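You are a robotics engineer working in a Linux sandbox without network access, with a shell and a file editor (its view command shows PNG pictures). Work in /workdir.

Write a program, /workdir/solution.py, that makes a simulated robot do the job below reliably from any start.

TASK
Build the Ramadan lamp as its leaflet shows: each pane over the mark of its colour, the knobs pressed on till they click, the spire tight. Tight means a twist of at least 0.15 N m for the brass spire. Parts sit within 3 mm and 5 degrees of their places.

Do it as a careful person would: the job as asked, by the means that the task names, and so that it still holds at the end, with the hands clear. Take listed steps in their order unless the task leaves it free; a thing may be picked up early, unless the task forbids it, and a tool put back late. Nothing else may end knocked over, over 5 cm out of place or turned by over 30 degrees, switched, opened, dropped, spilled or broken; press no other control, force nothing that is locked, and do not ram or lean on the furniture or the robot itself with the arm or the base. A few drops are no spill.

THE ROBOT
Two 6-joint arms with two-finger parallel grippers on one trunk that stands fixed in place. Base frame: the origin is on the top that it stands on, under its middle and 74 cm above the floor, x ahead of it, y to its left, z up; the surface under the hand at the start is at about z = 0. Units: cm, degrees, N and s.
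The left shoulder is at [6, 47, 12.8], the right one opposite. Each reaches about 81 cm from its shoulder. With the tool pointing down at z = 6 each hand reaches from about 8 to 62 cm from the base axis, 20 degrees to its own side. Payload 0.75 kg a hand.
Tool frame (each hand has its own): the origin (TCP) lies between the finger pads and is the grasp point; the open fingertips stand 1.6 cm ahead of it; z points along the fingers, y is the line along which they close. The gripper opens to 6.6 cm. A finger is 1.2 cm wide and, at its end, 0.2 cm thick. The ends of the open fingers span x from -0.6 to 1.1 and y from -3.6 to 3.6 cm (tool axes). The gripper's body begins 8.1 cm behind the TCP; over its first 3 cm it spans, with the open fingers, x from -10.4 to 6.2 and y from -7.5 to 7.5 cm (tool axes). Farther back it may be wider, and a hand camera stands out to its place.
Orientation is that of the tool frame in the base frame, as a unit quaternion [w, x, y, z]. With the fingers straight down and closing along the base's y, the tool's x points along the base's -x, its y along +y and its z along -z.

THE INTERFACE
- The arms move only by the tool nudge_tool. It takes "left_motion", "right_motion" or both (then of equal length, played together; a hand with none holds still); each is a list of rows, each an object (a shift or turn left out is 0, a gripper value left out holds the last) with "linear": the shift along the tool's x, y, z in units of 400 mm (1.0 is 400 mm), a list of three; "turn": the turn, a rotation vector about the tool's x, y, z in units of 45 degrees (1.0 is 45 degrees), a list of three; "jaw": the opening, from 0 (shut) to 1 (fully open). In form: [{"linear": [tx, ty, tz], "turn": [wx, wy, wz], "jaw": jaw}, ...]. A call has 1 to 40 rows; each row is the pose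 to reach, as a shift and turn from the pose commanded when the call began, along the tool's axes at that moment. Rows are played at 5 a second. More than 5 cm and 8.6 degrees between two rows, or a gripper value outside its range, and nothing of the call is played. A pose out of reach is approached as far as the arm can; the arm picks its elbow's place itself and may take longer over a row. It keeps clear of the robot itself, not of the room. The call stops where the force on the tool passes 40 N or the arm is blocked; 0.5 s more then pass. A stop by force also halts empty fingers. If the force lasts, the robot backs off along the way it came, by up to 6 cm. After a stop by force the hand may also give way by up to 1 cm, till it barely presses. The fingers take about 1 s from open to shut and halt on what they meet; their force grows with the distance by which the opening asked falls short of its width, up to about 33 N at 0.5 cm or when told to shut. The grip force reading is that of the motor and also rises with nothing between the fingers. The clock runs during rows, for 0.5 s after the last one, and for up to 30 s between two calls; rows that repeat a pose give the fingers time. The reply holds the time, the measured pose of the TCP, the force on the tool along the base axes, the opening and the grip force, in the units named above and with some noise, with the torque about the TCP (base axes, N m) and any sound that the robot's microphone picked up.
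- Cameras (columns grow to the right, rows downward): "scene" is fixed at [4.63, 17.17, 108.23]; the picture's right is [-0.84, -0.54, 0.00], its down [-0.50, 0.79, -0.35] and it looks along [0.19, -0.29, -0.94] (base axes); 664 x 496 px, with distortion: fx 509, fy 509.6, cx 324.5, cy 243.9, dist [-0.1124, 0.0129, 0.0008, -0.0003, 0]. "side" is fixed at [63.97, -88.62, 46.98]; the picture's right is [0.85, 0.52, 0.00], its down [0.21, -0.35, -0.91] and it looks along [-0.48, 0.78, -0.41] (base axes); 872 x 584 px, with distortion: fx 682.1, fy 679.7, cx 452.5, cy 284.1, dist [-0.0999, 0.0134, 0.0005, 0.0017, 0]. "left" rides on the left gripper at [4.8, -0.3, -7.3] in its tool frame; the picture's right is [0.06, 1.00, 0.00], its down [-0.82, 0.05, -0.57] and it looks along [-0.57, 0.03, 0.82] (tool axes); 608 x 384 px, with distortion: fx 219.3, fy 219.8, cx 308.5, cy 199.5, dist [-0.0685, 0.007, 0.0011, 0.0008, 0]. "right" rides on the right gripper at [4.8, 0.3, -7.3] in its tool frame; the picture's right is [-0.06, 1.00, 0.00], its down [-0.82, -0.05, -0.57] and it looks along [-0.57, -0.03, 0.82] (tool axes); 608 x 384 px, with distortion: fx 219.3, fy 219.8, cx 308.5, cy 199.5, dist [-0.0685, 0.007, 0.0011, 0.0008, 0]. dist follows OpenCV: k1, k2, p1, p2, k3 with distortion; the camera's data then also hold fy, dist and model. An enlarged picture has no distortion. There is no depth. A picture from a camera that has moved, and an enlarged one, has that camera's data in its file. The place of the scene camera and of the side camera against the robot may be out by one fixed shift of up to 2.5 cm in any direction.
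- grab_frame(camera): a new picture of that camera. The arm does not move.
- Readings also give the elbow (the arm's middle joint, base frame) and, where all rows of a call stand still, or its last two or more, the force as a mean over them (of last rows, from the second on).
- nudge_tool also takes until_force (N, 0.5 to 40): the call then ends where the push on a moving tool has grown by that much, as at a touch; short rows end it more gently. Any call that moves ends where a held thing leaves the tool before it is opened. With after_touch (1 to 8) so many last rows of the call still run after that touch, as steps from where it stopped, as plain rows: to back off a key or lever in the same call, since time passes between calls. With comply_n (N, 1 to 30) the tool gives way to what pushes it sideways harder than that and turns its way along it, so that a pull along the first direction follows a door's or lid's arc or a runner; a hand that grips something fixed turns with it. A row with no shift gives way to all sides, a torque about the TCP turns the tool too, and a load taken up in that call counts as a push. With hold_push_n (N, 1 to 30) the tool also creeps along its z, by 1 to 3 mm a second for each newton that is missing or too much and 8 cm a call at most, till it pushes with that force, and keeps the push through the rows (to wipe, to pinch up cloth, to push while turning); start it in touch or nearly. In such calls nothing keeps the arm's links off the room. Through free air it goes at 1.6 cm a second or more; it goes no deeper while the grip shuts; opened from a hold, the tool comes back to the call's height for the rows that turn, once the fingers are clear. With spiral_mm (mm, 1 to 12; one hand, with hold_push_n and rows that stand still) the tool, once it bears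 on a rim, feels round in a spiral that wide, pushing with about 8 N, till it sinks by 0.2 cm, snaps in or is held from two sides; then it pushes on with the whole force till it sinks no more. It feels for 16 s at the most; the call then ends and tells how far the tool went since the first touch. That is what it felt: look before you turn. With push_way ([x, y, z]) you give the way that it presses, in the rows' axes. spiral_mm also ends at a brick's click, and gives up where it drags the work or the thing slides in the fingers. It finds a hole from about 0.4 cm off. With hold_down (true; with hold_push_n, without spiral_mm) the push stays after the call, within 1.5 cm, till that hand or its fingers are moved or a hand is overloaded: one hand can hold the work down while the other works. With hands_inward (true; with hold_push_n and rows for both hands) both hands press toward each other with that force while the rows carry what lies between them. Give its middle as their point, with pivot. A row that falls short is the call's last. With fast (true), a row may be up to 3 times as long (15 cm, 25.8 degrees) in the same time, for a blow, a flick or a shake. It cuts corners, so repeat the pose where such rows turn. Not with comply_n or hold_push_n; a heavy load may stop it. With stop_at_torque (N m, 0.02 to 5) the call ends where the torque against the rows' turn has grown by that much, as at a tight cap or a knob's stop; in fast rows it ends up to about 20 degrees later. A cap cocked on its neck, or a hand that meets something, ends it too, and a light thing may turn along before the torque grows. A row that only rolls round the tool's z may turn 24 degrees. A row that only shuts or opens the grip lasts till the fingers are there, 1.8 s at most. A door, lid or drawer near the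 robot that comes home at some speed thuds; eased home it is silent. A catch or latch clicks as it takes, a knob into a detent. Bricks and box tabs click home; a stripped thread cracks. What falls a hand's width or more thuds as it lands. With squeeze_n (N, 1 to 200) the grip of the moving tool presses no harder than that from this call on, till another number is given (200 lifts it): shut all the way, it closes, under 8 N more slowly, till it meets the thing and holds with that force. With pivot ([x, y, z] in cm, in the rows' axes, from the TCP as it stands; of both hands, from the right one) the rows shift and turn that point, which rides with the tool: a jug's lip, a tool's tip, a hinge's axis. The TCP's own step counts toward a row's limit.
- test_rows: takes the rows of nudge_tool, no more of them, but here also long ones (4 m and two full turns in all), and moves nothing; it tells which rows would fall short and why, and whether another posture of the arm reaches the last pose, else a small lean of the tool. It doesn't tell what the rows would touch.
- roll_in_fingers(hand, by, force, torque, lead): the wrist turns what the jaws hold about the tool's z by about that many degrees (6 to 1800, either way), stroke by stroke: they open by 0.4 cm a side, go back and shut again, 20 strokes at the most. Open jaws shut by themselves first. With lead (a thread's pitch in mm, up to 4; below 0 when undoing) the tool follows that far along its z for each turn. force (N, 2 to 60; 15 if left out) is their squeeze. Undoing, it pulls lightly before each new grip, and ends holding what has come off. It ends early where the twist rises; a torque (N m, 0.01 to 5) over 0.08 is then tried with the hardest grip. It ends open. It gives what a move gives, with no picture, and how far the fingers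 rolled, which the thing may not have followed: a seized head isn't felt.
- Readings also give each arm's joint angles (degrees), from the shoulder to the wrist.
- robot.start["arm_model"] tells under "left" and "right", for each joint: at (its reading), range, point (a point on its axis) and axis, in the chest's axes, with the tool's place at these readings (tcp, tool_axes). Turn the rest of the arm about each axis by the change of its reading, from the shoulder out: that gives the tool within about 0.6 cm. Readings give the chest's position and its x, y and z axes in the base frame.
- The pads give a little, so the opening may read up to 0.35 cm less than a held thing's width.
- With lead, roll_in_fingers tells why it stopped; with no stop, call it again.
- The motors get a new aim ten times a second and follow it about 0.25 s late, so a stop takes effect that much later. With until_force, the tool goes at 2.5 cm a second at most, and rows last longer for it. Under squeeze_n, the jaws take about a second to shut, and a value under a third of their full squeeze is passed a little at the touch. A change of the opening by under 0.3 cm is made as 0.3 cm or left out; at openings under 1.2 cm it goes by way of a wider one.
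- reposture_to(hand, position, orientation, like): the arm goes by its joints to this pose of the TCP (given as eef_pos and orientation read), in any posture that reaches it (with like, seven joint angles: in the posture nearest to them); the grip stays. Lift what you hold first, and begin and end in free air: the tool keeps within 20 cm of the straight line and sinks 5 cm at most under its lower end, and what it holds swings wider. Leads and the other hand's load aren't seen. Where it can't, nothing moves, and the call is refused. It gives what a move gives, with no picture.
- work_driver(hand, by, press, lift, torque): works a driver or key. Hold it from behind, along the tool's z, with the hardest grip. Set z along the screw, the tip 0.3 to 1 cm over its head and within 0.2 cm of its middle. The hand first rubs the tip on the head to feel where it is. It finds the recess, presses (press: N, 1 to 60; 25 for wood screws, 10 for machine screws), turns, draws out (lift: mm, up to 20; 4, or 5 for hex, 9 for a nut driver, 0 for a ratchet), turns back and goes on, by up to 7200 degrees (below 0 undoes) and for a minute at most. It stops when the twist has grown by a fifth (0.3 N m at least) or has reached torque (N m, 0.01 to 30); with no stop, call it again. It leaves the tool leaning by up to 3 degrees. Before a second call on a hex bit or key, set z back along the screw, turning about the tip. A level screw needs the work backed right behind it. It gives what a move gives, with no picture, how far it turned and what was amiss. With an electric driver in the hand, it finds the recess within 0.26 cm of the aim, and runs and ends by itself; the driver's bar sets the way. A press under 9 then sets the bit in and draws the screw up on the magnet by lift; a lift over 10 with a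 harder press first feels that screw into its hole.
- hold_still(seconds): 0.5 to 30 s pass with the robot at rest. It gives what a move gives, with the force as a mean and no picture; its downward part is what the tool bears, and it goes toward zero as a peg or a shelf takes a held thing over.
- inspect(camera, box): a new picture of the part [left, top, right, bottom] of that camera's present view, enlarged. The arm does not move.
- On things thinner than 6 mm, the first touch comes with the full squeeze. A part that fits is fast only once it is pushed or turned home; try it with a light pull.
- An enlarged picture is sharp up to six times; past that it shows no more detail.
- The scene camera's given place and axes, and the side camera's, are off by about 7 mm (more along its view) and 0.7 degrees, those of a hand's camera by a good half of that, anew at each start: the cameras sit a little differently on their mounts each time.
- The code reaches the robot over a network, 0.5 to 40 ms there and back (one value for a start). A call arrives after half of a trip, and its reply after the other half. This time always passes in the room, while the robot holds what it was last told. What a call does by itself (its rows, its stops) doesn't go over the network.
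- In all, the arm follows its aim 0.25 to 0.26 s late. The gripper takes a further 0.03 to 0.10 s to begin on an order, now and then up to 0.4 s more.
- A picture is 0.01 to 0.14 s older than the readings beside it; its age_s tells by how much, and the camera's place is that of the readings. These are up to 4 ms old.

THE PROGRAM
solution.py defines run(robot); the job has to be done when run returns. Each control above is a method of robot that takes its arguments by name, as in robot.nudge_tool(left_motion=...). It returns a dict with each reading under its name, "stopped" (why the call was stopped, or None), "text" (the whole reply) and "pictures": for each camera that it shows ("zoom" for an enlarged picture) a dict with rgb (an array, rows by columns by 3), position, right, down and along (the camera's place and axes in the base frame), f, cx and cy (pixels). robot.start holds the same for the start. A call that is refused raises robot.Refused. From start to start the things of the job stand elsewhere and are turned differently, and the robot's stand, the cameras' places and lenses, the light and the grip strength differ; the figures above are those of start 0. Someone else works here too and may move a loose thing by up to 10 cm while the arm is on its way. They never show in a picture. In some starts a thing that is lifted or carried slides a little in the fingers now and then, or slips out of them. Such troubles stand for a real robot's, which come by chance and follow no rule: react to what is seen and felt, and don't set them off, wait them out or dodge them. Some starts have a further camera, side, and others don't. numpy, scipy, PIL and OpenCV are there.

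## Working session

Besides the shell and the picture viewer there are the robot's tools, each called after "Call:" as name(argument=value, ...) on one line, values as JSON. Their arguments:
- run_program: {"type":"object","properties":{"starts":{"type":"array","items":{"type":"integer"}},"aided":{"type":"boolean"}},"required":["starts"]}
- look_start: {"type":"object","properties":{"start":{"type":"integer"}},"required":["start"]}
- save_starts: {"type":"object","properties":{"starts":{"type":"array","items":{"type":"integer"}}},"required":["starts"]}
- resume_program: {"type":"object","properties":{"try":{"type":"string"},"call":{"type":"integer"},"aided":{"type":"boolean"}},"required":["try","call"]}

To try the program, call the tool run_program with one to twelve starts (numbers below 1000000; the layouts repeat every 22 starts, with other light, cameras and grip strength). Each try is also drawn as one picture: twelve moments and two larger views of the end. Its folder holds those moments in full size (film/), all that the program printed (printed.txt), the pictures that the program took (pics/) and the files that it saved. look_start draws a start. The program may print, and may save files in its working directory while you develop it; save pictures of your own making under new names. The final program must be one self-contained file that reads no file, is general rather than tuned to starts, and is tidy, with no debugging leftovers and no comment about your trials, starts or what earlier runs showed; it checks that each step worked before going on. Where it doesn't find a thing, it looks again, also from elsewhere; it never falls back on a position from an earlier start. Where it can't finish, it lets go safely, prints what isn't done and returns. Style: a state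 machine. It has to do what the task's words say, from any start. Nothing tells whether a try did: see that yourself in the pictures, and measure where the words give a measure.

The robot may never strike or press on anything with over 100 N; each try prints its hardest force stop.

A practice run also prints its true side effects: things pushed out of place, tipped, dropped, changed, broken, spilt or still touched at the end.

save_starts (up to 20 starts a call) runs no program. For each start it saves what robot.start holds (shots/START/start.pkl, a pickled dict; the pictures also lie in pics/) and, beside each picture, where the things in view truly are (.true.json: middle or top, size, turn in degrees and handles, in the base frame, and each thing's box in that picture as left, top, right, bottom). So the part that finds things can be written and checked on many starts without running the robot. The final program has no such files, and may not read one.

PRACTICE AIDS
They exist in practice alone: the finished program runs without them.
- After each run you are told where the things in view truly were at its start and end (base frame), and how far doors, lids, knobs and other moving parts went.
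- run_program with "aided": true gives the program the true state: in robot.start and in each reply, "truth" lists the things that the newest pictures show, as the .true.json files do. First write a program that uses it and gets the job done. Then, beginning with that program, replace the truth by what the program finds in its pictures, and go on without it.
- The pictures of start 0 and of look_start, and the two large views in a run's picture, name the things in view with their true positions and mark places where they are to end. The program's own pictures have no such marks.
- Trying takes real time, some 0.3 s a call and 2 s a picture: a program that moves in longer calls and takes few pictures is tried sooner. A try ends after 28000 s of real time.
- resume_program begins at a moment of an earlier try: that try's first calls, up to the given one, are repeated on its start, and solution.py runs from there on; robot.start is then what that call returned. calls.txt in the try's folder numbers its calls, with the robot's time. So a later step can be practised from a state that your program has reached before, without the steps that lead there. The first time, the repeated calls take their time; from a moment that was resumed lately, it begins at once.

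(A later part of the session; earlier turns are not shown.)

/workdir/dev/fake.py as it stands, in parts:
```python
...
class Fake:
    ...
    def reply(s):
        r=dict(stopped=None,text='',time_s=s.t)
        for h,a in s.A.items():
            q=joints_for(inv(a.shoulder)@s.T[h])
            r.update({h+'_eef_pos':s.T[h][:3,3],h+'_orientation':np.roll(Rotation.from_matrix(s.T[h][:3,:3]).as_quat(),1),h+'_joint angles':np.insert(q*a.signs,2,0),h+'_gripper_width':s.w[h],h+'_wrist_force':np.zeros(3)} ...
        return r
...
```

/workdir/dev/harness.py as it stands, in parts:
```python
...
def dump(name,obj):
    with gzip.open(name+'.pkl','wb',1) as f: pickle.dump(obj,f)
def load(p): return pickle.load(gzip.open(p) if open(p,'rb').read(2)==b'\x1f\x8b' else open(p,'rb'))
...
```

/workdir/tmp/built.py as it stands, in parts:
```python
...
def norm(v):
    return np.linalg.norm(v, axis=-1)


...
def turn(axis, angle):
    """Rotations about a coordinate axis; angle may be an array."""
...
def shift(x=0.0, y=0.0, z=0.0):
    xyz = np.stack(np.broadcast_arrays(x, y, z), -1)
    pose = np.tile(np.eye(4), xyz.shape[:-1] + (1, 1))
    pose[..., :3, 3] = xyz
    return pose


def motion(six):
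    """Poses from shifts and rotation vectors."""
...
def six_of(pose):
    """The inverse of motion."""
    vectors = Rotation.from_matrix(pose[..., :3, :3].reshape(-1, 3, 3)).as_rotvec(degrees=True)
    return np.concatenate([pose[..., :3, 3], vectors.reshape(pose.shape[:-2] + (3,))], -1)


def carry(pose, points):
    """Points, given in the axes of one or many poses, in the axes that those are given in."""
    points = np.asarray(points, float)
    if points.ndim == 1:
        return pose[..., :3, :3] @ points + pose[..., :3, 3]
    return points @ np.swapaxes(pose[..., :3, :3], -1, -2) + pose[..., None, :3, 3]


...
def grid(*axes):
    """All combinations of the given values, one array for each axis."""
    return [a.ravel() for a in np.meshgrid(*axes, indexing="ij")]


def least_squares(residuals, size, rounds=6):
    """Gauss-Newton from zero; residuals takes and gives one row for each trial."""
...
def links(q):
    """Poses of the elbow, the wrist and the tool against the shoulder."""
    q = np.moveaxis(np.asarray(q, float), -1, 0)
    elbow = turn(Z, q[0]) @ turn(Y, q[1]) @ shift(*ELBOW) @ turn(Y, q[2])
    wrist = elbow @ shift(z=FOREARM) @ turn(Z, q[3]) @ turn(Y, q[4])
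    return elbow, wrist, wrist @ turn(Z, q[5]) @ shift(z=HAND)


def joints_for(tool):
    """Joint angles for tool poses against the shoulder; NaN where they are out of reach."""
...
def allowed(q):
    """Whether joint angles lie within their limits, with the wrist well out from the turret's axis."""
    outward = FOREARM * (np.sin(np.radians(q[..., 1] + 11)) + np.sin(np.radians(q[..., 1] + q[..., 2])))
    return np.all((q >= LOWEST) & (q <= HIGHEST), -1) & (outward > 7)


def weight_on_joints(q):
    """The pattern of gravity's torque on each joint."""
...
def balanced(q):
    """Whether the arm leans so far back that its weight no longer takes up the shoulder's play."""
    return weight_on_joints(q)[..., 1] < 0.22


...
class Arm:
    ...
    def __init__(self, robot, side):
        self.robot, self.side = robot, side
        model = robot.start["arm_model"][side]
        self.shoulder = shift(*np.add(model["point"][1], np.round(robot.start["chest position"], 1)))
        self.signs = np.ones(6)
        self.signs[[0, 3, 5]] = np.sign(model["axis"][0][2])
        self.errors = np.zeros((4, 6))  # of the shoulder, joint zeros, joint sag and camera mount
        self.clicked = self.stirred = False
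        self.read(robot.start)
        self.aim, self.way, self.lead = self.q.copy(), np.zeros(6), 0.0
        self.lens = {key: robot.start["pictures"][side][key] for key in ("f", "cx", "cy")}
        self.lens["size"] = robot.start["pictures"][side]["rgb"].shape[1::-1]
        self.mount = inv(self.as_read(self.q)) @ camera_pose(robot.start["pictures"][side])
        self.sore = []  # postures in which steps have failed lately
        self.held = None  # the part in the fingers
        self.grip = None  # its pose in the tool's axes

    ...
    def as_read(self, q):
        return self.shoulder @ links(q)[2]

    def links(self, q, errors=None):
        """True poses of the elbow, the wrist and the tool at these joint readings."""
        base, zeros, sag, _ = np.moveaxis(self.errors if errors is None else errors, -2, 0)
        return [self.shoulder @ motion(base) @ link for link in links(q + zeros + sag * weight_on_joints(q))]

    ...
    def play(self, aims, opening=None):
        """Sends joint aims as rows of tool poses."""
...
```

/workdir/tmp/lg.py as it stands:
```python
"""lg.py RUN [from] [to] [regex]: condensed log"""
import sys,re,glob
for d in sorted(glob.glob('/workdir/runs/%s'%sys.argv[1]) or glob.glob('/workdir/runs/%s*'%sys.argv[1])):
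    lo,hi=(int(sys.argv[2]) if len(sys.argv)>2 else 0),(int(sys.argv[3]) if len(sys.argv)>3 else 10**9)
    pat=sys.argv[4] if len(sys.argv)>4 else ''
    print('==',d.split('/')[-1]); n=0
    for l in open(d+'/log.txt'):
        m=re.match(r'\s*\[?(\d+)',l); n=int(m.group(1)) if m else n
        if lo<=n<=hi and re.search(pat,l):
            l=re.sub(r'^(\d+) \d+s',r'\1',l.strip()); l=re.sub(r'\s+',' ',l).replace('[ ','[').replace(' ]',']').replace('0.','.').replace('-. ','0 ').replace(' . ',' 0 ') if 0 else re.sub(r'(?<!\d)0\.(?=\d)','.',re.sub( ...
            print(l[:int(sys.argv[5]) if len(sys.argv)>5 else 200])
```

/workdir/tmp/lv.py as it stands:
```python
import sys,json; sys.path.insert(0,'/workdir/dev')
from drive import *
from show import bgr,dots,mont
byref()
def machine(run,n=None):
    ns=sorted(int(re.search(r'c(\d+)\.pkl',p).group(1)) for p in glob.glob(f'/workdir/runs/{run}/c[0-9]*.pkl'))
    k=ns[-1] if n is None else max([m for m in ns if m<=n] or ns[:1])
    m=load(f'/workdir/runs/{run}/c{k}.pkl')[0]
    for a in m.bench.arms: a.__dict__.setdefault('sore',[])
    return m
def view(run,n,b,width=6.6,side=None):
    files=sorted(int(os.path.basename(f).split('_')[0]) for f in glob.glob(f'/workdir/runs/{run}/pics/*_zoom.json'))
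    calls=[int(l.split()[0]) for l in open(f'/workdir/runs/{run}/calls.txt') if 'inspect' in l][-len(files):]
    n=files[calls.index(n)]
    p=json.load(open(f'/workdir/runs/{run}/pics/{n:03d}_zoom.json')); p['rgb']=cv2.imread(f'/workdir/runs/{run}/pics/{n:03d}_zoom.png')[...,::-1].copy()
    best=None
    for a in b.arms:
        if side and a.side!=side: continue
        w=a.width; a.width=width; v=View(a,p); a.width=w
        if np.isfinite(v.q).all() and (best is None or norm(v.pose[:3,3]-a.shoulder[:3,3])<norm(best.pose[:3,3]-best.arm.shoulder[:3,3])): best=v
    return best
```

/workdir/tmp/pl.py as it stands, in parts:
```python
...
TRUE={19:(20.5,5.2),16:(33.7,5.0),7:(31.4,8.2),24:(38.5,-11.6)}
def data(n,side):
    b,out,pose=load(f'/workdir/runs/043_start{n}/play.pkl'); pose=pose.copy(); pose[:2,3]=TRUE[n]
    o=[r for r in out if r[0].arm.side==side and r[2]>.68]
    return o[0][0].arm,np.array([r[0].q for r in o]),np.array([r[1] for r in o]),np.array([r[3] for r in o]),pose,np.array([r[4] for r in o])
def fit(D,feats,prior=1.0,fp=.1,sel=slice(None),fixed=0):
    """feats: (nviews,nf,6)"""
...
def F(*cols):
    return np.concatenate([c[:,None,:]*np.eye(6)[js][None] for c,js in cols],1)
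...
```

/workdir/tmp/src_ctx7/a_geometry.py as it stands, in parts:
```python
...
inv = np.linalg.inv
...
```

```bash
cd /workdir/tmp; cat > pl2.py <<'E'
from pl import *
for n,side in ((19,'right'),(19,'left'),(16,'right'),(16,'left'),(7,'left'),(24,'right')):
    D=data(n,side); D=(D[0],*[d[::2] for d in D[1:4]],D[4]); Q=D[1]; W=weight_on_joints(Q); A=list(range(6)); B=A[1:]
    base=F((W,B)); c0,x,m=fit(D,base); print(n,side,'%.0f'%c0,np.sort(m)[::-1][:8])
    cand={}
    for j in A:
        e=np.eye(6)[j]
        for k in (1,2,3,4,6,8): cand[f'q{j+1}h{k}']=np.stack([np.sin(np.radians(k*Q[:,j]))[:,None]*e,np.cos(np.radians(k*Q[:,j]))[:,None]*e],1)
        for i in np.argsort(-m)[:4]: cand[f'view{i}j{j+1}']=(np.arange(len(Q))==i)[:,None,None]*e
    for it in range(3):
        res=sorted([(fit(D,np.concatenate([base,f],1))[0],k) for k,f in cand.items()])
        base=np.concatenate([base,cand[res[0][1]]],1); c,x,m=fit(D,base)
        print('   ',[(round(c),k) for c,k in res[:5]],x[-2:],flush=True)
E
timeout 560 python pl2.py
```

```text
19 right 3334 [0.2  0.17 0.11 0.08 0.06 0.06 0.06 0.05]
    [(2189, 'view14j1'), (2402, 'view14j4'), (2460, 'view25j4'), (2753, 'view25j2'), (2861, 'view25j1')] [0.02 0.3 ]
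    [(1443, 'view25j4'), (1613, 'view27j4'), (1656, 'view25j2'), (1779, 'view25j3'), (1816, 'view27j2')] [0.29 0.65]
    [(1120, 'view27j4'), (1261, 'view27j2'), (1270, 'view27j1'), (1302, 'q1h1'), (1309, 'q1h2')] [0.54 0.4 ]
19 left 1645 [0.15 0.07 0.06 0.06 0.06 0.05 0.04 0.04]
    [(1439, 'q1h4'), (1472, 'q1h3'), (1476, 'q4h3'), (1479, 'q4h4'), (1486, 'q4h1')] [-0.04 -0.03]
    [(1330, 'view23j2'), (1330, 'view23j3'), (1361, 'q2h1'), (1365, 'view21j3'), (1368, 'q5h6')] [-0.03  0.21]
    [(1251, 'q5h8'), (1254, 'view21j3'), (1259, 'view21j5'), (1260, 'q5h6'), (1268, 'view12j4')] [-0.02 -0.01]
16 right 1729 [0.11 0.09 0.07 0.07 0.06 0.06 0.06 0.06]
    [(1436, 'view25j1'), (1451, 'view25j4'), (1470, 'view13j1'), (1519, 'view13j4'), (1554, 'q1h6')] [0.07 0.15]
    [(1191, 'view13j1'), (1238, 'view13j4'), (1245, 'view29j4'), (1303, 'view3j5'), (1307, 'view29j1')] [0.15 0.15]
    [(1058, 'view29j4'), (1074, 'view3j5'), (1084, 'q5h2'), (1091, 'view29j1'), (1092, 'q5h3')] [0.13 0.29]
16 left 706 [0.07 0.06 0.05 0.04 0.04 0.04 0.03 0.03]
    [(586, 'view14j4'), (606, 'view28j4'), (610, 'q2h3'), (612, 'view14j2'), (613, 'q2h2')] [0.01 0.16]
    [(488, 'view28j4'), (490, 'q3h3'), (502, 'q3h2'), (504, 'q3h4'), (505, 'q2h2')] [ 0.16 -0.14]
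    [(408, 'q3h3'), (415, 'q3h4'), (418, 'q3h2'), (423, 'q2h3'), (424, 'q2h4')] [-0.03  0.02]
7 left 2183 [0.21 0.09 0.05 0.05 0.05 0.04 0.04 0.04]
    [(931, 'view29j2'), (997, 'view29j4'), (1026, 'view29j3'), (1174, 'q2h2'), (1267, 'q2h3')] [-0.01 -0.51]
    [(495, 'view29j4'), (519, 'view29j1'), (598, 'view29j5'), (772, 'q4h8'), (811, 'q2h2')] [-0.36 -0.38]
    [(390, 'q2h2'), (401, 'q2h3'), (417, 'q4h8'), (417, 'q2h8'), (418, 'q2h4')] [-0.27  0.  ]
24 right 479 [0.06 0.06 0.03 0.03 0.03 0.03 0.03 0.02]
    [(349, 'view20j2'), (360, 'view20j3'), (370, 'view20j4'), (374, 'view12j1'), (396, 'view12j4')] [ 0.01 -0.16]
    [(245, 'view12j1'), (256, 'view12j4'), (302, 'q1h4'), (312, 'q1h3'), (317, 'q1h2')] [-0.16  0.1 ]
    [(219, 'view20j4'), (224, 'q4h3'), (224, 'view20j1'), (226, 'q4h2'), (226, 'view5j1')] [0.11 0.11]
```

```bash
cd /workdir/tmp; cat > pl3.py <<'E'
from pl import *
for n,side in ((19,'right'),(16,'right'),(19,'left')):
    D=data(n,side); Q=D[1]; W=weight_on_joints(Q); B=[1,2,3,4,5]
    base=F((W,B)); sel=np.ones(len(Q),bool)
    for it in range(4):
        c,x,m=fit(D,base,sel=sel); sel=m<max(np.percentile(m,[85,70,60,60][it]),.02)
    print(n,side,'%.0f'%c,x[:3],x[3:9],x[9:15]*2,x[15:21],x[21:])
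    arm,_,seen,_,frame,_=D
    pose=frame@motion(np.r_[x[:2]*.1,0,0,0,x[2]*.5]); q=Q+x[9:15]*2+np.einsum('f,vfj->vj',x[21:],base)
    sh=arm.shoulder@motion(x[3:9]*([.2]*3+[.3]*3)); mo=arm.mount@motion(x[15:21]*([.4]*3+[.6]*3))
    cam=pose@inv(seen); dq=joints_for(inv(sh)@cam@inv(mo))-q
    for i in range(0,len(Q),2):
        if m[i]>.035: print(i,'%.2f %.2f'%(m[i],m[i+1]),Q[i].round(),'dq',(dq[i]+dq[i+1])/2,'W',W[i,1:].round(1),'tool',links(Q[i])[2][:3,2].round(1))
E
python pl3.py | sed 's/0\././g' | tr -s ' '
```

```text
19 right 333 [.84 .25 1.87] [-1.21 -1.26 -.71 .15 .57 .06] [ .7 -.02 -.01 .91 -3.53 .98] [-.75 -.22 .66 .11 -.56 -.1 ] [-.02 -.23 .03 .09 .08]
0 .04 .01 [ 51. -11. 99. 27. 75. -21.] dq [ .09 -.03 .02 -.05 -.04 .15] W [ .7 1.1 -.4 .3 -.3] tool [-.2 .5 -.8]
14 .08 .06 [ 78. -15. 113. -1. 45. 166.] dq [-.05 -.06 .13 .27 -.16 -.29] W [ .6 1.2 .1 .6 -.3] tool [ .2 .6 -.8]
18 .07 .09 [ 5. -33. 135. 48. 4. 138.] dq [-.08 .06 -.07 .21 .05 -.18] W [ .3 1.2 -.5 .4 .3] tool [ .1 .8 -.6]
24 .04 .03 [ 35. 31. 53. 46. 104. 163.] dq [ .14 -.13 .04 -.23 -.09 .19] W [ 1.2 .9 -.7 -. .7] tool [-.5 .5 -.7]
28 .24 .26 [ 8. -38. 141. -1. 26. 105.] dq [-.26 -.13 .23 1.66 -.42 -1.67] W [ .3 1.3 .1 .8 -.8] tool [ .2 .8 -.6]
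30 .05 .02 [ 77. -5. 106. -5. 49. 41.] dq [-.02 -.07 .1 .13 -.08 -.17] W [ .8 1.2 .1 .5 -.3] tool [ .2 .5 -.9]
32 .06 .06 [104. -21. 119. -42. 62. 27.] dq [-.03 -.13 .26 -.04 -.18 -.12] W [.5 1.1 .6 .2 .5] tool [ .5 .5 -.7]
42 .05 .06 [ 118. -3. 108. -6. 78. -112.] dq [-.18 -.12 .04 .03 -.19 -.28] W [ .7 1. .8 -.1 -.5] tool [ .7 .5 -.5]
50 .19 .19 [ 6. -38. 142. 29. 28. -14.] dq [-.11 .03 -.07 .83 .04 -.89] W [ .3 1.3 -.2 .6 .8] tool [ .2 .8 -.6]
52 .06 .05 [ 68. -25. 116. 2. 54. -84.] dq [-.16 .03 .01 .34 . -.42] W [ .5 1.2 -. .6 .6] tool [ .2 .6 -.8]
54 .14 .10 [ 9. -35. 136. -4. 34. -162.] dq [-.08 -.1 .2 .3 -.26 -.37] W [ .3 1.3 .4 .5 -.4] tool [ .4 .7 -.6]
56 .06 .06 [ 86. 34. 42. -21. 102. -164.] dq [-.05 .2 -.33 -.06 .18 -.14] W [ 1.3 1. .3 . -.3] tool [ .3 -. -.9]
16 right 344 [1.02 .28 .17] [-.96 -1.88 -1.16 1.04 1.25 -.15] [-2.13 -.62 . 6.01 1.14 -1.69] [ 1.18 .21 1.81 -.16 .31 -.27] [ .21 -.37 .02 .07 .06]
6 .11 .12 [ 81. 35. 33. -33. 103. -18.] dq [ .05 -.6 1.06 .09 -.35 .58] W [1.3 1. .5 .2 .5] tool [ .5 . -.8]
12 .06 .03 [ 66. -2. 118. -1. 41. 5.] dq [-.06 .12 -.06 .18 -.04 -.26] W [.6 1.3 .1 .6 .1] tool [ .4 .6 -.7]
24 .04 .01 [ 38. -15. 118. 37. 44. -132.] dq [-.12 .17 -.16 .18 .18 -.31] W [ .6 1.2 -.4 .4 .7] tool [ .2 .7 -.7]
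26 .09 .11 [ 7. -27. 132. -27. 18. -157.] dq [ .02 .12 -.12 .47 .02 -.46] W [ .5 1.3 .1 .7 -.1] tool [ .4 .7 -.5]
32 .08 .09 [ 89. 23. 62. -42. 8. -157.] dq [ .11 -.12 .12 -.12 .14 .26] W [ 1.2 1.1 .7 .2 -.5] tool [ .7 .2 -.7]
34 .06 .06 [ 53. 37. 38. 9. 93. -96.] dq [ .01 -.12 .17 .07 -.11 .18] W [ 1.4 1.1 -.1 .2 .2] tool [ . .3 -1. ]
40 .08 .07 [ 68. 37. 33. -9. 96. 122.] dq [ .06 -.42 .7 -.05 -.3 .37] W [ 1.4 1. .1 .3 -.3] tool [ .2 .2 -1. ]
50 .14 .15 [ 6. -26. 13. 14. 21. 129.] dq [-.02 .04 -.08 .58 .05 -.57] W [ .5 1.3 -.1 .8 -.5] tool [ .3 .8 -.6]
56 .07 .08 [ 85. 22. 61. -34. 8. 168.] dq [ .12 -.14 .17 -.14 .07 .29] W [ 1.2 1.1 .5 .3 -.6] tool [ .6 .2 -.8]
58 .11 .11 [ 48. -26. 135. 47. 3. 3.] dq [-.02 .09 -.11 .26 .1 -.28] W [ .4 1.2 -.3 .4 -.8] tool [ .2 .8 -.6]
19 left 519 [ .18 -1.24 -1.53] [-1.51 1.99 .12 -1.5 .42 .02] [ .48 -.03 -.44 -3.82 -1.53 -3.23] [-.74 -.78 -1.2 -.17 .08 -.43] [.15 .08 .26 .25 .02]
8 .16 .05 [ -12. -11. 12. -53. 84. -146.] dq [-.92 -.65 -.96 1.01 -.2 -1.75] W [ .5 .9 .7 -.3 -.8] tool [-.3 -.8 -.6]
24 .09 .08 [-78. 35. 39. 14. 118. 54.] dq [ .04 -.14 .2 -.24 -.04 -.22] W [ 1.3 .9 -.2 -.2 . ] tool [ .2 .3 -1. ]
30 .06 .04 [-121. -36. 135. 53. 75. -1.] dq [-.26 -.07 .14 .14 .2 -.13] W [ .2 1.1 -.8 . -.8] tool [ .6 -.5 -.6]
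32 .04 .04 [-127. 5. 103. 55. 99. -11.] dq [-.17 . -.09 .02 .17 -.05] W [ .8 .8 -.8 -.4 -.8] tool [ .8 -.2 -.5]
38 .04 .04 [ -21. 24. 74. -48. 106. -143.] dq [-.01 .03 -.14 .06 .02 -.01] W [ 1.1 .8 .7 -.3 -.8] tool [-.6 -.5 -.6]
40 .06 .04 [ -66. 25. 55. -3. 105. -151.] dq [-.03 .07 -.13 -.03 .16 -.14] W [ 1.2 .9 . -.1 -.1] tool [-.1 .1 -1. ]
42 .09 .09 [ -88. 32. 35. 21. 12. -102.] dq [-.07 .09 -.22 -.01 .26 -.19] W [ 1.2 .9 -.3 -.1 -. ] tool [ .3 .2 -.9]
46 .11 .12 [-117. -51. 147. 59. 61. 113.] dq [-.01 -.06 -.07 -.18 .23 .42] W [ . 1.2 -.7 .2 .2] tool [ .5 -.7 -.5]
```

```bash
cd /workdir/tmp; cat > pl4.py <<'E'
from pl import *
np.set_printoptions(precision=3)
for n in TRUE:
    b,out,pose=load(f'/workdir/runs/043_start{n}/play.pkl')
    for a in b.arms:
        r=a.reply; 
        try:
            rough=np.delete(r[a.side+'_joint angles'],2)*a.signs
            print(n,a.side,a.shoulder[:3,3],a.q-rough,r[a.side+'_joint angles'],a.as_read(rough)[:3,3]-r[a.side+'_eef_pos'],'mount',six_of(a.mount),r['chest position'],np.array(r['chest axes']).ravel())
        except Exception as e: print(n,a.side,a.shoulder[:3,3],six_of(a.mount),repr(e), type(r))
E
python pl4.py | tr -s ' '; cat ../runs/043_start19/pics/100_zoom.json; cat ../dev/harness.py
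```

```text
19 left [ 6. 47. 12.8] [ 0.021 -0.056 -0.018 -0.003 -0.007 -0.027] [14.7, -27.9, 0.0, 104.2, -2.8, 104.9, 9.9] [ 0.014 -0.008 -0.029] mount [ 4.665 -0.328 -7.291 -28.145 -26.424 83.641] [0.0, -0.0, 12.79] [1. 0. 0. 0. 1. 0. 0. 0. 1.]
19 right [ 6. -47. 12.8] [-0.046 -0.003 0.001 0.033 0.021 0.036] [49.9, 29.2, 0.0, 34.7, 25.0, 110.0, -152.8] [-0.027 0.018 -0.015] mount [ 4.847 0.209 -7.346 -26.854 -28.574 90.258] [0.0, -0.0, 12.79] [1. 0. 0. 0. 1. 0. 0. 0. 1.]
16 left [ 6. 47. 12.8] [ 0.022 -0.021 -0.045 -0.009 0.037 -0.018] [12.6, -28.0, 0.0, 104.5, 3.5, 105.8, 15.6] [ 0.007 -0.008 -0.041] mount [ 4.891 -0.273 -7.324 -28.16 -26.414 83.573] [0.0, -0.0, 12.81] [1. 0. 0. 0. 1. 0. 0. 0. 1.]
16 right [ 6. -47. 12.8] [ 0.016 -0.059 -0.011 0.021 -0.001 0.01 ] [48.1, -25.8, 0.0, 135.2, 47.0, 29.7, 30.6] [ 0.018 -0.001 -0.048] mount [ 4.691 0.403 -7.324 -26.887 -28.548 90.234] [0.0, -0.0, 12.81] [1. 0. 0. 0. 1. 0. 0. 0. 1.]
7 left [ 6. 47. 12.8] [ 0.032 -0.013 -0.022 0.023 0.027 -0.042] [14.5, -27.4, 0.0, 104.2, -0.9, 101.4, 15.3] [ 0.004 -0.019 -0.022] mount [ 4.733 -0.346 -7.349 -28.166 -26.36 83.595] [0.02, -0.01, 12.79] [1. 0. 0. 0. 1. 0. 0. 0. 1.]
7 right [ 6. -47. 12.8] [ 0.033 -0.031 -0.002 0.01 0.029 0.005] [80.2, 26.8, 0.0, 38.8, -22.0, 95.6, -144.3] [ 0.04 0.011 -0.027] mount [ 4.867 0.268 -7.314 -26.889 -28.58 90.265] [0.02, -0.01, 12.79] [1. 0. 0. 0. 1. 0. 0. 0. 1.]
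24 left [ 6. 47. 12.8] [ 0.028 -0.024 -0.027 -0.01 0.025 -0.018] [12.1, -28.9, 0.0, 104.9, 5.6, 103.4, 9.8] [ 0.008 -0.011 -0.029] mount [ 4.804 -0.194 -7.297 -28.026 -26.385 83.588] [0.0, 0.0, 12.8] [1. 0. 0. 0. 1. 0. 0. 0. 1.]
24 right [ 6. -47. 12.8] [ 0.029 -0.011 -0.002 0.005 0.012 0.042] [32.1, 30.4, 0.0, 47.7, 18.1, 102.7, -147.8] [ 0.022 -0.023 -0.015] mount [ 4.886 0.28 -7.2 -26.863 -28.517 90.208] [0.0, 0.0, 12.8] [1. 0. 0. 0. 1. 0. 0. 0. 1.]
import os; os.environ["OPENBLAS_NUM_THREADS"]="1"
import re,sys,pickle,time,copy,glob; sys.path.insert(0,'/workdir/src')
import numpy as np
np.set_printoptions(precision=2,suppress=True,linewidth=200)
class Proxy:
    """counts calls, logs truth; not pickled"""
    def __init__(s,robot): s._r=robot; s.start=robot.start; s.Refused=robot.Refused; s.n=0; s.truth=[]; s.t=0; s.on_truth=lambda t:0
    def __getattr__(s,name):
        if name.startswith('__'): raise AttributeError(name)
        f=getattr(s._r,name)
        def call(**k):
            s.n+=1; r=f(**k); s.t=r.get('time_s',s.t)
            if 'truth' in r: s.truth=r['truth']; name=='inspect' and s.on_truth(s.truth)
            t=r.get('text','')
            odd=[l for l in t.split('\n') if not re.match(r'(left_|right_|time_s|chest |stops so far|(left|right) joints allow)',l)]
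            if name=='inspect': odd=[l for l in odd if 'heard' in l]
            if odd or r.get('stopped'): log('   [%d]'%s.n,r.get('stopped'),' / '.join(odd)[:400])
            return r
        return call
    def __reduce__(s): return (type(None),())
def log(*a):
    with open('log.txt','a') as f: print(*a,file=f)
import gzip
def dump(name,obj):
    with gzip.open(name+'.pkl','wb',1) as f: pickle.dump(obj,f)
def load(p): return pickle.load(gzip.open(p) if open(p,'rb').read(2)==b'\x1f\x8b' else open(p,'rb'))
def revive(b,robot):
    for a in b.arms: a.robot=robot
def noter(robot,pics=True):
    """replacement for note(): logs words and writes overlay pictures"""
    import cv2
    from show import bgr,dots,mont
    def note(*a,view=None,bodies=(),sightings=None,moves=None):
        log('%d %ds'%(robot.n,robot.t),*a)
        if not pics: return
        if view is not None:
            im=bgr(view)
            for s,p in bodies: dots(im,view,s,p)
            cv2.imwrite('n%04d.jpg'%robot.n,im)
        if sightings:
            ims={}
            for s in sightings:
                p=s.pose
                dots(ims.setdefault(id(s.view),bgr(s.view)),s.view,s.shape,p,(255,0,255) if s.doubts[0]==0 else (255,255,0),s.others,sp=4)
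            mont(list(ims.values()),'n%04d.jpg'%robot.n,len(ims),500)
            if pics>1: dump('s%04d'%robot.n,(sightings,moves))
    return note
import copyreg
def _kind(name):
    import e2_things
    return next(k for k in e2_things.KINDS if k.name==name)
def _shape(name):
    import c_shapes
    return c_shapes.FINGERS[name] if name in (1,-1) else getattr(c_shapes,name)
def byref():
    import e2_things,c_shapes
    copyreg.pickle(e2_things.Kind,lambda k:(_kind,(k.name,)))
    names={id(v):k for k,v in vars(c_shapes).items() if isinstance(v,c_shapes.Shape)}; names.update({id(v):k for k,v in c_shapes.FINGERS.items()})
    copyreg.pickle(c_shapes.Shape,lambda s:(_shape,(names[id(s)],)))cat: ../runs/043_start19/pics/100_zoom.json: No such file or directory
```

```bash
cd /workdir/tmp; cat > pl5.py <<'E'
from pl import *
def fitg(D,model,ne,sel=slice(None)):
    arm,Q,seen,way,frame=D[:5]; w=carry(seen,marks)
    def mis(x):
        pose=frame@motion(np.c_[x[:,:2]*.1,np.zeros((len(x),3)),x[:,2]*.5])
        tool=model(Q,x[:,None,9:15]*2,x[:,21:])
        cam=(arm.shoulder@motion(x[:,3:9]*([.2]*3+[.3]*3)))[:,None]@tool@(arm.mount@motion(x[:,15:21]*([.4]*3+[.6]*3)))[:,None]
        ex=carry(inv(cam)@pose[:,None],marks)
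        return ((ex[...,:2]/ex[...,2:]-w[...,:2]/w[...,2:])*w[...,2:]).reshape(len(x),len(Q),-1)
    f=lambda x:np.c_[mis(x)[:,sel].reshape(len(x),-1)/.03,x]
    x=least_squares(f,21+ne,4)
    return np.sum(f(x[None])**2),x,np.sqrt(np.mean(mis(x[None])[0]**2,1))
def plain(Q,z,p): return links(Q+z)[2]
def geo(Q,z,p):
    q=np.moveaxis(Q+z,-1,0); M=motion(p.reshape(-1,5,6)*([.2]*3+[.5]*3))[:,:,None]
    return turn(Z,q[0])@M[:,0]@turn(Y,q[1])@shift(*ELBOW)@M[:,1]@turn(Y,q[2])@shift(z=FOREARM)@M[:,2]@turn(Z,q[3])@M[:,3]@turn(Y,q[4])@M[:,4]@turn(Z,q[5])@shift(z=HAND)
def linq(Q,z,p): return links(Q+z+np.einsum('xij,vj->xvi',p.reshape(-1,6,6),(Q-Q.mean(0))/100))[2]
def linear(Q,z,p,sign=1):
    T=links(Q)[2]; T2=links(Q+z*1e-3)[2]; d=six_of(inv(T)@T2)*1e3
    return T@motion(d)
def linear_inv(Q,z,p):
    q=Q+z; T=links(Q)[2]; d=six_of(inv(links(q)[2])@links(q-z*1e-3)[2])*1e3
    return T@inv(motion(d))
if __name__=='__main__':
 for n,side in ((19,'right'),(16,'right'),(19,'left'),(16,'left'),(24,'right'),(24,'left')):
    D=data(n,side); D=(D[0],*[d[1::2] for d in D[1:4]],D[4]); print(n,side)
    for model,ne in ((plain,0),(linear,0),(linear_inv,0),(geo,30),(linq,36)):
        c,x,m=fitg(D,model,ne); print('  %-10s %5.0f med %.3f max %.3f'%(model.__name__,c,np.median(m),m.max()),x[9:15]*2)
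E
python pl5.py
```

```text
19 right
  plain       3491 med 0.036 max 0.213 [ 0.75 -0.07 -0.33  0.9  -3.52  1.09]
  linear      1951 med 0.031 max 0.122 [-1.77 -0.2  -0.25  0.64 -3.61 -9.94]
  linear_inv  2225 med 0.032 max 0.124 [ 1.07 -0.04 -0.32  0.59 -3.6  14.05]
  geo          977 med 0.025 max 0.079 [ 0.97 -0.1  -0.14  0.59 -3.18  1.05]
  linq         668 med 0.024 max 0.060 [ 0.96 -0.37 -0.08  0.39 -3.53  1.14]
16 right
  plain       2128 med 0.035 max 0.123 [-2.11 -0.33 -0.79  6.02  1.23 -1.62]
  linear      3060 med 0.043 max 0.155 [-0.76 -0.32 -0.87  6.02  1.16 -1.11]
  linear_inv  2493 med 0.043 max 0.108 [-2.96 -0.13 -0.66  6.01  1.22  1.53]
  geo          395 med 0.017 max 0.041 [-1.64 -0.24 -0.56  5.01  1.12 -1.5 ]
  linq         235 med 0.013 max 0.039 [-1.9  -0.3  -0.58  5.59  1.28 -1.4 ]
19 left
  plain       1433 med 0.039 max 0.078 [ 0.47 -0.01 -0.55 -3.83 -1.36 -3.23]
  linear      1008 med 0.029 max 0.070 [ 3.17 -0.03 -0.62 -3.78 -1.36 -2.44]
  linear_inv  1588 med 0.038 max 0.074 [-4.75  0.08 -0.64 -3.73 -1.42 -1.95]
  geo          312 med 0.017 max 0.034 [ 0.31  0.07 -0.58 -3.17 -1.36 -3.17]
  linq         217 med 0.015 max 0.025 [ 0.28 -0.12 -0.66 -3.59 -1.38 -3.33]
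16 left
  plain       1219 med 0.032 max 0.091 [-1.92 -0.26 -0.48  3.2  -2.45  1.24]
  linear      1724 med 0.034 max 0.103 [ 0.85 -0.3  -0.48  3.24 -2.4   3.18]
  linear_inv  1353 med 0.036 max 0.083 [-1.69 -0.27 -0.45  3.21 -2.48  4.5 ]
  geo          707 med 0.027 max 0.059 [-1.73 -0.18 -0.32  2.68 -2.17  1.16]
  linq         434 med 0.018 max 0.058 [-1.85 -0.26 -0.43  3.12 -2.38  1.33]
24 right
  plain        514 med 0.019 max 0.075 [-1.15  0.3  -0.02  2.35  1.46  1.31]
  linear       797 med 0.020 max 0.085 [1.04 0.3  0.   2.33 1.47 2.36]
  linear_inv   325 med 0.014 max 0.057 [-1.87  0.29 -0.02  2.33  1.48  1.19]
  geo          199 med 0.012 max 0.031 [-0.99  0.33 -0.02  2.02  1.33  1.19]
  linq          94 med 0.009 max 0.020 [-1.11  0.29  0.02  2.27  1.5   1.3 ]
24 left
  plain        491 med 0.020 max 0.047 [-2.02  0.32 -0.57  4.93 -0.51 -4.4 ]
  linear       861 med 0.023 max 0.058 [ 0.55  0.4  -0.6   4.92 -0.54 -0.65]
  linear_inv   362 med 0.017 max 0.049 [-2.5   0.42 -0.54  4.96 -0.43 -2.13]
  geo          218 med 0.013 max 0.048 [-2.09  0.42 -0.45  4.51 -0.43 -4.19]
  linq         156 med 0.009 max 0.045 [-2.11  0.3  -0.59  5.17 -0.53 -4.48]
```

```bash
cd /workdir/tmp; sed -n 1,120p ../src/a_geometry.py | grep -n -A9 "^def motion\|^def six_of\|^def least_squares"; cat > pl6.py <<'E'
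from pl5 import *
def mk(alpha,h):
    def model(Q,z,p):
        P=shift(z=h); q=Q+alpha*z; A=links(q)[2]@P; B=links(q+z*1e-3)[2]@P
        d=six_of(inv(A)@B)*1e3; R=A[...,:3,:3]
        dp,dr=(R@d[...,:3,None])[...,0],(R@d[...,3:,None])[...,0]
        T=links(Q)[2]@P; out=motion(np.concatenate([0*dp,dr],-1))@T; out[...,:3,3]=T[...,:3,3]+dp
        return out@inv(P)
    return model
if __name__=='__main__':
 for n,side in ((19,'right'),(16,'right'),(19,'left'),(16,'left'),(24,'right')):
    D=data(n,side); D=(D[0],*[d[1::2] for d in D[1:4]],D[4]); print(n,side)
    for a in (-1,0,.5,1,2): print('  ',a,['%5.0f'%fitg(D,mk(a,h),0)[0] for h in (-40,-20,-10,0,20)])
    c,x,m=fitg(D,geo,30); print(x[21:].reshape(5,6)*([.2]*3+[.5]*3))
E
python pl6.py | tr -d "',"
```

```text
59:def motion(six):
60-    """Poses from shifts and rotation vectors."""
61-    six = np.asarray(six, float)
62-    pose = shift(*np.moveaxis(six[..., :3], -1, 0))
63-    matrices = Rotation.from_rotvec(six[..., 3:].reshape(-1, 3), degrees=True).as_matrix()
64-    pose[..., :3, :3] = matrices.reshape(six.shape[:-1] + (3, 3))
65-    return pose
66-
67-
68:def six_of(pose):
69-    """The inverse of motion."""
70-    vectors = Rotation.from_matrix(pose[..., :3, :3].reshape(-1, 3, 3)).as_rotvec(degrees=True)
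71-    return np.concatenate([pose[..., :3, 3], vectors.reshape(pose.shape[:-2] + (3,))], -1)
72-
73-
74-def carry(pose, points):
75-    """Points, given in the axes of one or many poses, in the axes that those are given in."""
76-    points = np.asarray(points, float)
77-    if points.ndim == 1:
--
101:def least_squares(residuals, size, rounds=6):
102-    """Gauss-Newton from zero; residuals takes and gives one row for each trial."""
103-    x = np.zeros(size)
104-    trials = np.vstack([np.zeros(size), 1e-3 * np.eye(size)])
105-    for _ in range(rounds):
106-        r = residuals(x + trials)
107-        x = x - np.linalg.lstsq((r[1:] - r[0]).T / 1e-3, r[0], rcond=None)[0]
108-    return x
109-
110-
19 right
   -1 [ 1444  1346  1330  1372  1642]
   0 [ 1708  1731  1805  1951  2400]
   0.5 [ 3485  3486  3487  3487  3489]
   1 [ 1621  1700  1848  2152  3372]
   2 [ 1500  1426  1450  1660  3814]
[[-0.01 -0.09 -0.01 -0.21 -0.01  0.06]
 [-0.01 -0.09 -0.05  0.09 -0.01 -0.2 ]
 [ 0.01 -0.09 -0.04  0.13 -0.05  0.04]
 [-0.01  0.01 -0.04 -0.07 -0.2   0.04]
 [-0.04  0.01  0.06 -0.35 -0.2   0.07]]
16 right
   -1 [ 5914  6827  7263  7717 10286]
   0 [ 3419  3099  3049  3060  3237]
   0.5 [ 2129  2119  2114  2109  2097]
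   1 [ 1888  1910  2077  2364  3239]
   2 [ 3591  2449  3361  5374 12086]
[[ 0.07 -0.05  0.    0.02 -0.01 -0.11]
 [-0.01 -0.05 -0.09  0.17 -0.03 -0.13]
 [ 0.03 -0.05 -0.03  0.34 -0.14  0.31]
 [-0.05  0.01 -0.03 -0.06  0.07  0.31]
 [-0.01  0.01  0.13 -0.15  0.07 -0.09]]
19 left
   -1 [ 1461   980  1070  1658  3906]
   0 [ 1392  1211  1064  1008  1143]
   0.5 [ 1429  1430  1430  1431  1432]
   1 [ 1341  1470  1508  1582  1792]
   2 [ 1657  1836  2337  3171  4410]
[[-0.06 -0.01 -0.09 -0.14  0.    0.02]
 [ 0.   -0.01 -0.05  0.01 -0.03 -0.01]
 [-0.03 -0.01 -0.02 -0.22  0.06 -0.2 ]
 [-0.02  0.03 -0.02  0.17 -0.08 -0.2 ]
 [ 0.12  0.03 -0.1   0.14 -0.08 -0.2 ]]
16 left
   -1 [ 1508  2159  2936  4259  8763]
   0 [ 1289  1431  1552  1724  2257]
   0.5 [ 1214  1214  1214  1214  1214]
   1 [ 1068  1010  1127  1349  1847]
   2 [ 1188  1219  1913  3301  7285]
[[-0.02  0.02  0.03  0.15 -0.02 -0.11]
 [-0.02  0.02 -0.13  0.01 -0.04 -0.03]
 [ 0.04  0.02 -0.05  0.09 -0.17  0.17]
 [-0.05 -0.   -0.05  0.03 -0.14  0.17]
 [ 0.04 -0.   -0.03 -0.02 -0.14  0.07]]
24 right
   -1 [  622   954  1275  1699  2583]
   0 [  533   638   712   797   971]
   0.5 [  515   515   515   514   514]
   1 [  443   367   339   328   347]
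   2 [  375   256   322   504  1078]
[[-0.04 -0.02  0.02 -0.01  0.02 -0.06]
 [-0.   -0.02 -0.05  0.01 -0.   -0.09]
 [ 0.02 -0.02 -0.01  0.06 -0.06  0.13]
 [-0.02  0.03 -0.01 -0.06  0.08  0.13]
 [-0.01  0.03  0.   -0.    0.08  0.07]]
```

```bash
cd /workdir/tmp; python lg.py 042_start15 1170 1370 '' 170 | grep -v state; python lg.py 042_start15 700 790 'sight|off|seated|SETB|T ' 170;  python lg.py 04 0 9999 'left the tool' 60 | grep -B1 SETB | grep -v '^--'
```

```text
== 042_start15
[1171] T green pane [18.1 -1. 8.1] 19.0 0
1174 sight green pane [.02 -.04 -.05 .07 .36 .05] base [-.02 -.01 -.02] [.01 .02 .02] .88/121 .94/72 .85/534 .81/842 .88/636 .85/703
1174 seated [-.01 -.05 -.02 .06 .36 -.05] .9
1178 locate collar .95 .97 [41.03 -16. 1.67] 0
1178 move right 0 0 seat
1182 locate collar .95 .97 [41. -16.04 1.66] 0
1191 at grip .01 [-.04 -.02 .01] [1. -.2 2.2]
1192 width 2.48
[1195] stopped in row 16 (right hand): the held thing left the tool; the commanded pose is now the measured one stopped in row 16 (right hand): the held thing left the to
1195 SETBACK the right arm was stopped: stopped in row 16 (right hand): the held thing left the tool; the commanded pose is now the measured one
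[1200] T six-sided collar [16. 5.3 15.1] -103.0 0
1217 searched True ['collar']
1285 searched False ['collar']
1291 sight collar [.04 .6 .69 -.9 -.13 -1.53] base [-.03 .01 .02] [.01 0. -.02] .44/212 .38/336 .82/440 .75/490 .65/559 .60/601
1291 seated [.06 .59 .67 -.92 -.14 -1.63] .41
1299 sight collar [-.2 .13 1.83 -.48 -.38 -.24] base [-.05 0. -.02] [.01 -.01 .09] .59/298 .63/300 .74/495 .80/627 .72/666 .76/909
1299 seated [-.16 .11 1.85 -.42 -.38 -.27] .61
1299 SETBACK the collar is not home
1307 sight collar [.45 .52 0. .22 .57 -1.35] base [-0. .01 -.06] [0. -0. -0.] .51/300 .79/422 .79/423
1316 at grip .02 [-.03 -.1 .02] [.2 1.6 2.9]
1317 width 2.48
1322 drawn -.03 [-.1 -1. -4.6]
[1327] T held six-sided collar off [-.28 .06 -.21] tilt 0
1328 sight collar [-.5 .09 -.06 .45 .26 .25] base [-.01 .01 -.06] [-0. -0. 0.] .96/244 .82/440 .82/440
1336 sight collar [-.49 .11 .12 .28 .3 .31] base [-.01 .01 -.07] [.03 .01 .06] .96/245 .96/303 .83/415 .83/415 .77/490 .81/795
1336 off [.34 .1 2.88 -.3 .23 -.59]
1343 over [.06 -.01 1.92] [.5 1.7 1.]
1348 in .04 [-.02 -.04 1.21] [.8 1.5 1.2]
1352 home .45 [.01 .04 .06] [1.3 2. 12.7]
1358 sight collar [-.01 .02 -.01 -.11 .06 -.01] base [-.02 .01 -.07] [.07 .02 .07] .93/239 .95/304 .81/460 .81/460 .79/390 .81/622
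1358 off [.01 -.04 .05 -.36 -0. -.14]
[1363] T six-sided collar [16.3 4.3 13.2] -101.0 0
1366 sight collar [.02 .03 -.07 -.09 .09 -.05] base [-.01 .01 -.08] [.05 .02 .08] .94/282 .95/319 .86/462 .88/461 .79/387 .82/614
1366 seated [.03 .03 .01 -.06 .13 -.15] .95
== 042_start15
738 sight green pane [-.26 .02 -.01 -.2 .06 .65] base [-.04 -.04 -.01] [0. .09 -.02] .83/100 .79/23 .78/469 .76/735 .81/744 .85/506
738 off [.4 .03 -.04 .22 -.61 -.39]
[744] T green pane [20. 8.5 8.1] -41.0 0
748 sight green pane [-.09 .43 -.28 .77 .62 .79] base [-.04 -.02 .02] [.05 .04 -.02] .72/79 .90/75 .78/619 .79/924 .85/1016 .86/1483
748 seated [-.08 .45 -.29 .67 .63 .77] .81
748 SETBACK the green pane is not home
754 sight green pane [.27 -.27 -.02 .38 .11 -.23] base [-.04 -.02 -.02] [0. 0. 0.] .89/61 .73/640 .77/953
[344] stopped in row 5 (left hand): the held thing left the 
345 SETBACK the left arm was stopped: stopped in row 5 (left
[1793] stopped in row 1 (right hand): the held thing left th
1793 SETBACK the right arm was stopped: stopped in row 1 (ri
[1001] stopped in row 4 (right hand): the held thing left th
1001 SETBACK the right arm was stopped: stopped in row 4 (ri
[2420] stopped in row 2 (left hand): the held thing left the
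2420 SETBACK the left arm was stopped: stopped in row 2 (lef
[2774] stopped in row 2 (left hand): the held thing left the
2774 SETBACK the left arm was stopped: stopped in row 2 (lef
[2358] stopped in row 2 (left hand): the held thing left the
2358 SETBACK the left arm was stopped: stopped in row 2 (lef
[2340] stopped in row 2 (left hand): the held thing left the
2340 SETBACK the left arm was stopped: stopped in row 2 (lef
[2392] stopped in row 1 (left hand): the held thing left the
2392 SETBACK the left arm was stopped: stopped in row 1 (lef
[2489] stopped in row 2 (left hand): the held thing left the
2489 SETBACK the left arm was stopped: stopped in row 2 (lef
[2638] stopped in row 1 (left hand): the held thing left the
2638 SETBACK the left arm was stopped: stopped in row 1 (lef
[2257] stopped in row 2 (left hand): the held thing left the
2257 SETBACK the left arm was stopped: stopped in row 2 (lef
[1195] stopped in row 16 (right hand): the held thing left t
1195 SETBACK the right arm was stopped: stopped in row 16 (r
[914] stopped in row 6 (right hand): the held thing left the
914 SETBACK the right arm was stopped: stopped in row 6 (rig
[1064] stopped in row 6 (right hand): the held thing left th
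1064 SETBACK the right arm was stopped: stopped in row 6 (ri
```

```bash
cd /workdir/tmp; cat > pl7.py <<'E'
from pl import *
def chain(arm,q,e):
    """e: (...,9,6) base, zeros, sag, mount, geo*5"""
    M=motion(e[...,4:,:]); q=np.moveaxis(q+e[...,1,:]+e[...,2,:]*weight_on_joints(q),-1,0); m=lambda k:M[...,k,:,:]
    tool=arm.shoulder@motion(e[...,0,:])@turn(Z,q[0])@m(0)@turn(Y,q[1])@shift(*ELBOW)@m(1)@turn(Y,q[2])@shift(z=FOREARM)@m(2)@turn(Z,q[3])@m(3)@turn(Y,q[4])@m(4)@turn(Z,q[5])@shift(z=HAND)
    return tool,tool@arm.mount@motion(e[...,3,:])
def doubts(base=(.2,.3),zeros=[2.]*6,sag=.4,mount=(.4,.4,.4,.6),geo=(0,0)):
    return np.array([[base[0]]*3+[base[1]]*3,zeros,[sag]*6,list(mount[:3])+[mount[3]]*3]+[[geo[0]]*3+[geo[1]]*3]*5)
def fit2(Ds,sels,dbt,noise=.03,fp=5.,wob=0):
    frame=Ds[0][4]; act=dbt>0; n=act.sum()
    def errs(x,k):
        e=np.zeros((len(x),9,6)); e[:,act]=x[:,3+k*n:3+(k+1)*n]*dbt[act]; return e
    def mis(x,k,dq=0):
        D,s=Ds[k],sels[k]; pose=frame@motion(np.c_[x[:,:2]*fp,np.zeros((len(x),3)),x[:,2]*2])
        cam=chain(D[0],D[1][s]+dq,errs(x,k)[:,None])[1]; w=carry(D[2][s],marks); ex=carry(inv(cam)@pose[:,None],marks)
        return ((ex[...,:2]/ex[...,2:]-w[...,:2]/w[...,2:])*w[...,2:]).reshape(len(x),len(s),-1)
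    N=3+n*len(Ds); Ws=[]
    for k in range(len(Ds)):
        z=np.zeros((1,N)); J=np.stack([(mis(z,k,d*.01)-mis(z,k))[0]/.01*wob for d in np.eye(6)],-1)
        Ws.append(np.linalg.inv(np.linalg.cholesky(noise**2*np.eye(24)+J@J.transpose(0,2,1))))
    f=lambda x:np.hstack([np.einsum('vij,xvj->xvi',Ws[k],mis(x,k)).reshape(len(x),-1) for k in range(len(Ds))]+[x])
    x=least_squares(f,N,3)
    return [errs(x[None],k)[0] for k in range(len(Ds))],x[:2]*fp,np.sum(f(x[None])**2)
def tests(arm):
    s=np.sign(arm.shoulder[1,3]); x,y,t,a,r=grid([5,18,32,46],[0,15,30,45],[0,35],[0,120,240],[0,90,200])
    q=joints_for(inv(arm.shoulder)@shift(x,y*s,2)@turn(Z,a)@turn(Y,180-t)@turn(Z,r)); return q[allowed(q)&~balanced(q)]
def pick(D,k,seed):
    Q=D[1]; ok=np.flatnonzero(~balanced(Q)); ch=[np.random.default_rng(seed).choice(ok)]
    while len(ch)<k: ch.append(ok[norm((Q[ok][:,None]-Q[ch])*(2,1.5,1.2,1,1,.4)).min(1).argmax()])
    return np.array(ch)
DS={n:[data(n,s) for s in ('left','right')] for n in TRUE}
if __name__=='__main__':
    REF={}
    for n,Ds in DS.items():
        for name,d in (('geo',doubts(geo=(.1,.2))),):
            e,f,c=fit2(Ds,[np.flatnonzero(~balanced(D[1])) for D in Ds],d,fp=.05,wob=.03); REF[n]=e; print(n,'%.0f'%c,f)
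            for k in (0,1): print('   base',e[k][0],'zero',e[k][1],'sag',e[k][2],'mount',e[k][3])
    dump('ref',REF)
E
python pl7.py | sed 's/0\././g' | tr -s ' '
```

```text
19 927 [ .1 -.06]
 base [-1.02 .16 -.04 -.16 .29 .03] zero [ 1.31 .07 -.77 -3.54 -1.52 -3.25] sag [ . -.01 .19 .02 -.02 .01] mount [-.28 -.25 -.59 -.15 .02 -.28]
 base [-.82 -.08 -.06 .08 .29 . ] zero [ .2 -.13 .14 .76 -3.59 1.06] sag [ . .02 -.2 -.02 -.01 .03] mount [-.3 -.09 .23 .04 -.34 -.05]
16 261 [ .05 -.02]
 base [-.32 .06 -.06 .27 .52 -.04] zero [-1.66 -.41 -.51 3.04 -2.35 1.15] sag [ . .06 .12 -.1 -.15 .03] mount [ . .01 -.2 .29 -.38 -.14]
 base [-.42 -.43 -.12 .17 .5 -.05] zero [-2.03 -.4 -.08 5.58 1.24 -1.56] sag [ . .03 -.5 -.18 -.04 .02] mount [ .47 .13 .64 -.13 .19 -.14]
7 180 [-.02 .02]
 base [ .3 .1 .03 -.06 .11 .02] zero [ .7 -.07 -.11 -1.7 1.84 1.49] sag [ . .01 .09 .03 -.02 -.02] mount [ .2 -.2 .68 -.22 -.36 -.14]
 base [ .17 -.17 -.01 .05 .03 . ] zero [ .06 -.09 .11 .66 -.54 5.31] sag [-. .03 .02 -. .02 . ] mount [ .21 .01 -.72 .28 -.08 .48]
24 197 [-.01 . ]
 base [ .05 -.07 -.04 .49 -.2 -.05] zero [-2.05 .27 -.3 4.93 -.43 -4.42] sag [-. -.01 -.24 -.18 -.11 .03] mount [ .02 -.1 .2 .17 -.11 -.56]
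 base [ .07 -. -.04 .18 -.22 -.02] zero [-1.07 .26 .28 2.25 1.45 1.26] sag [ . -.01 -.24 -.1 -.02 .01] mount [-.05 .75 .5 .15 -.03 .13]
```

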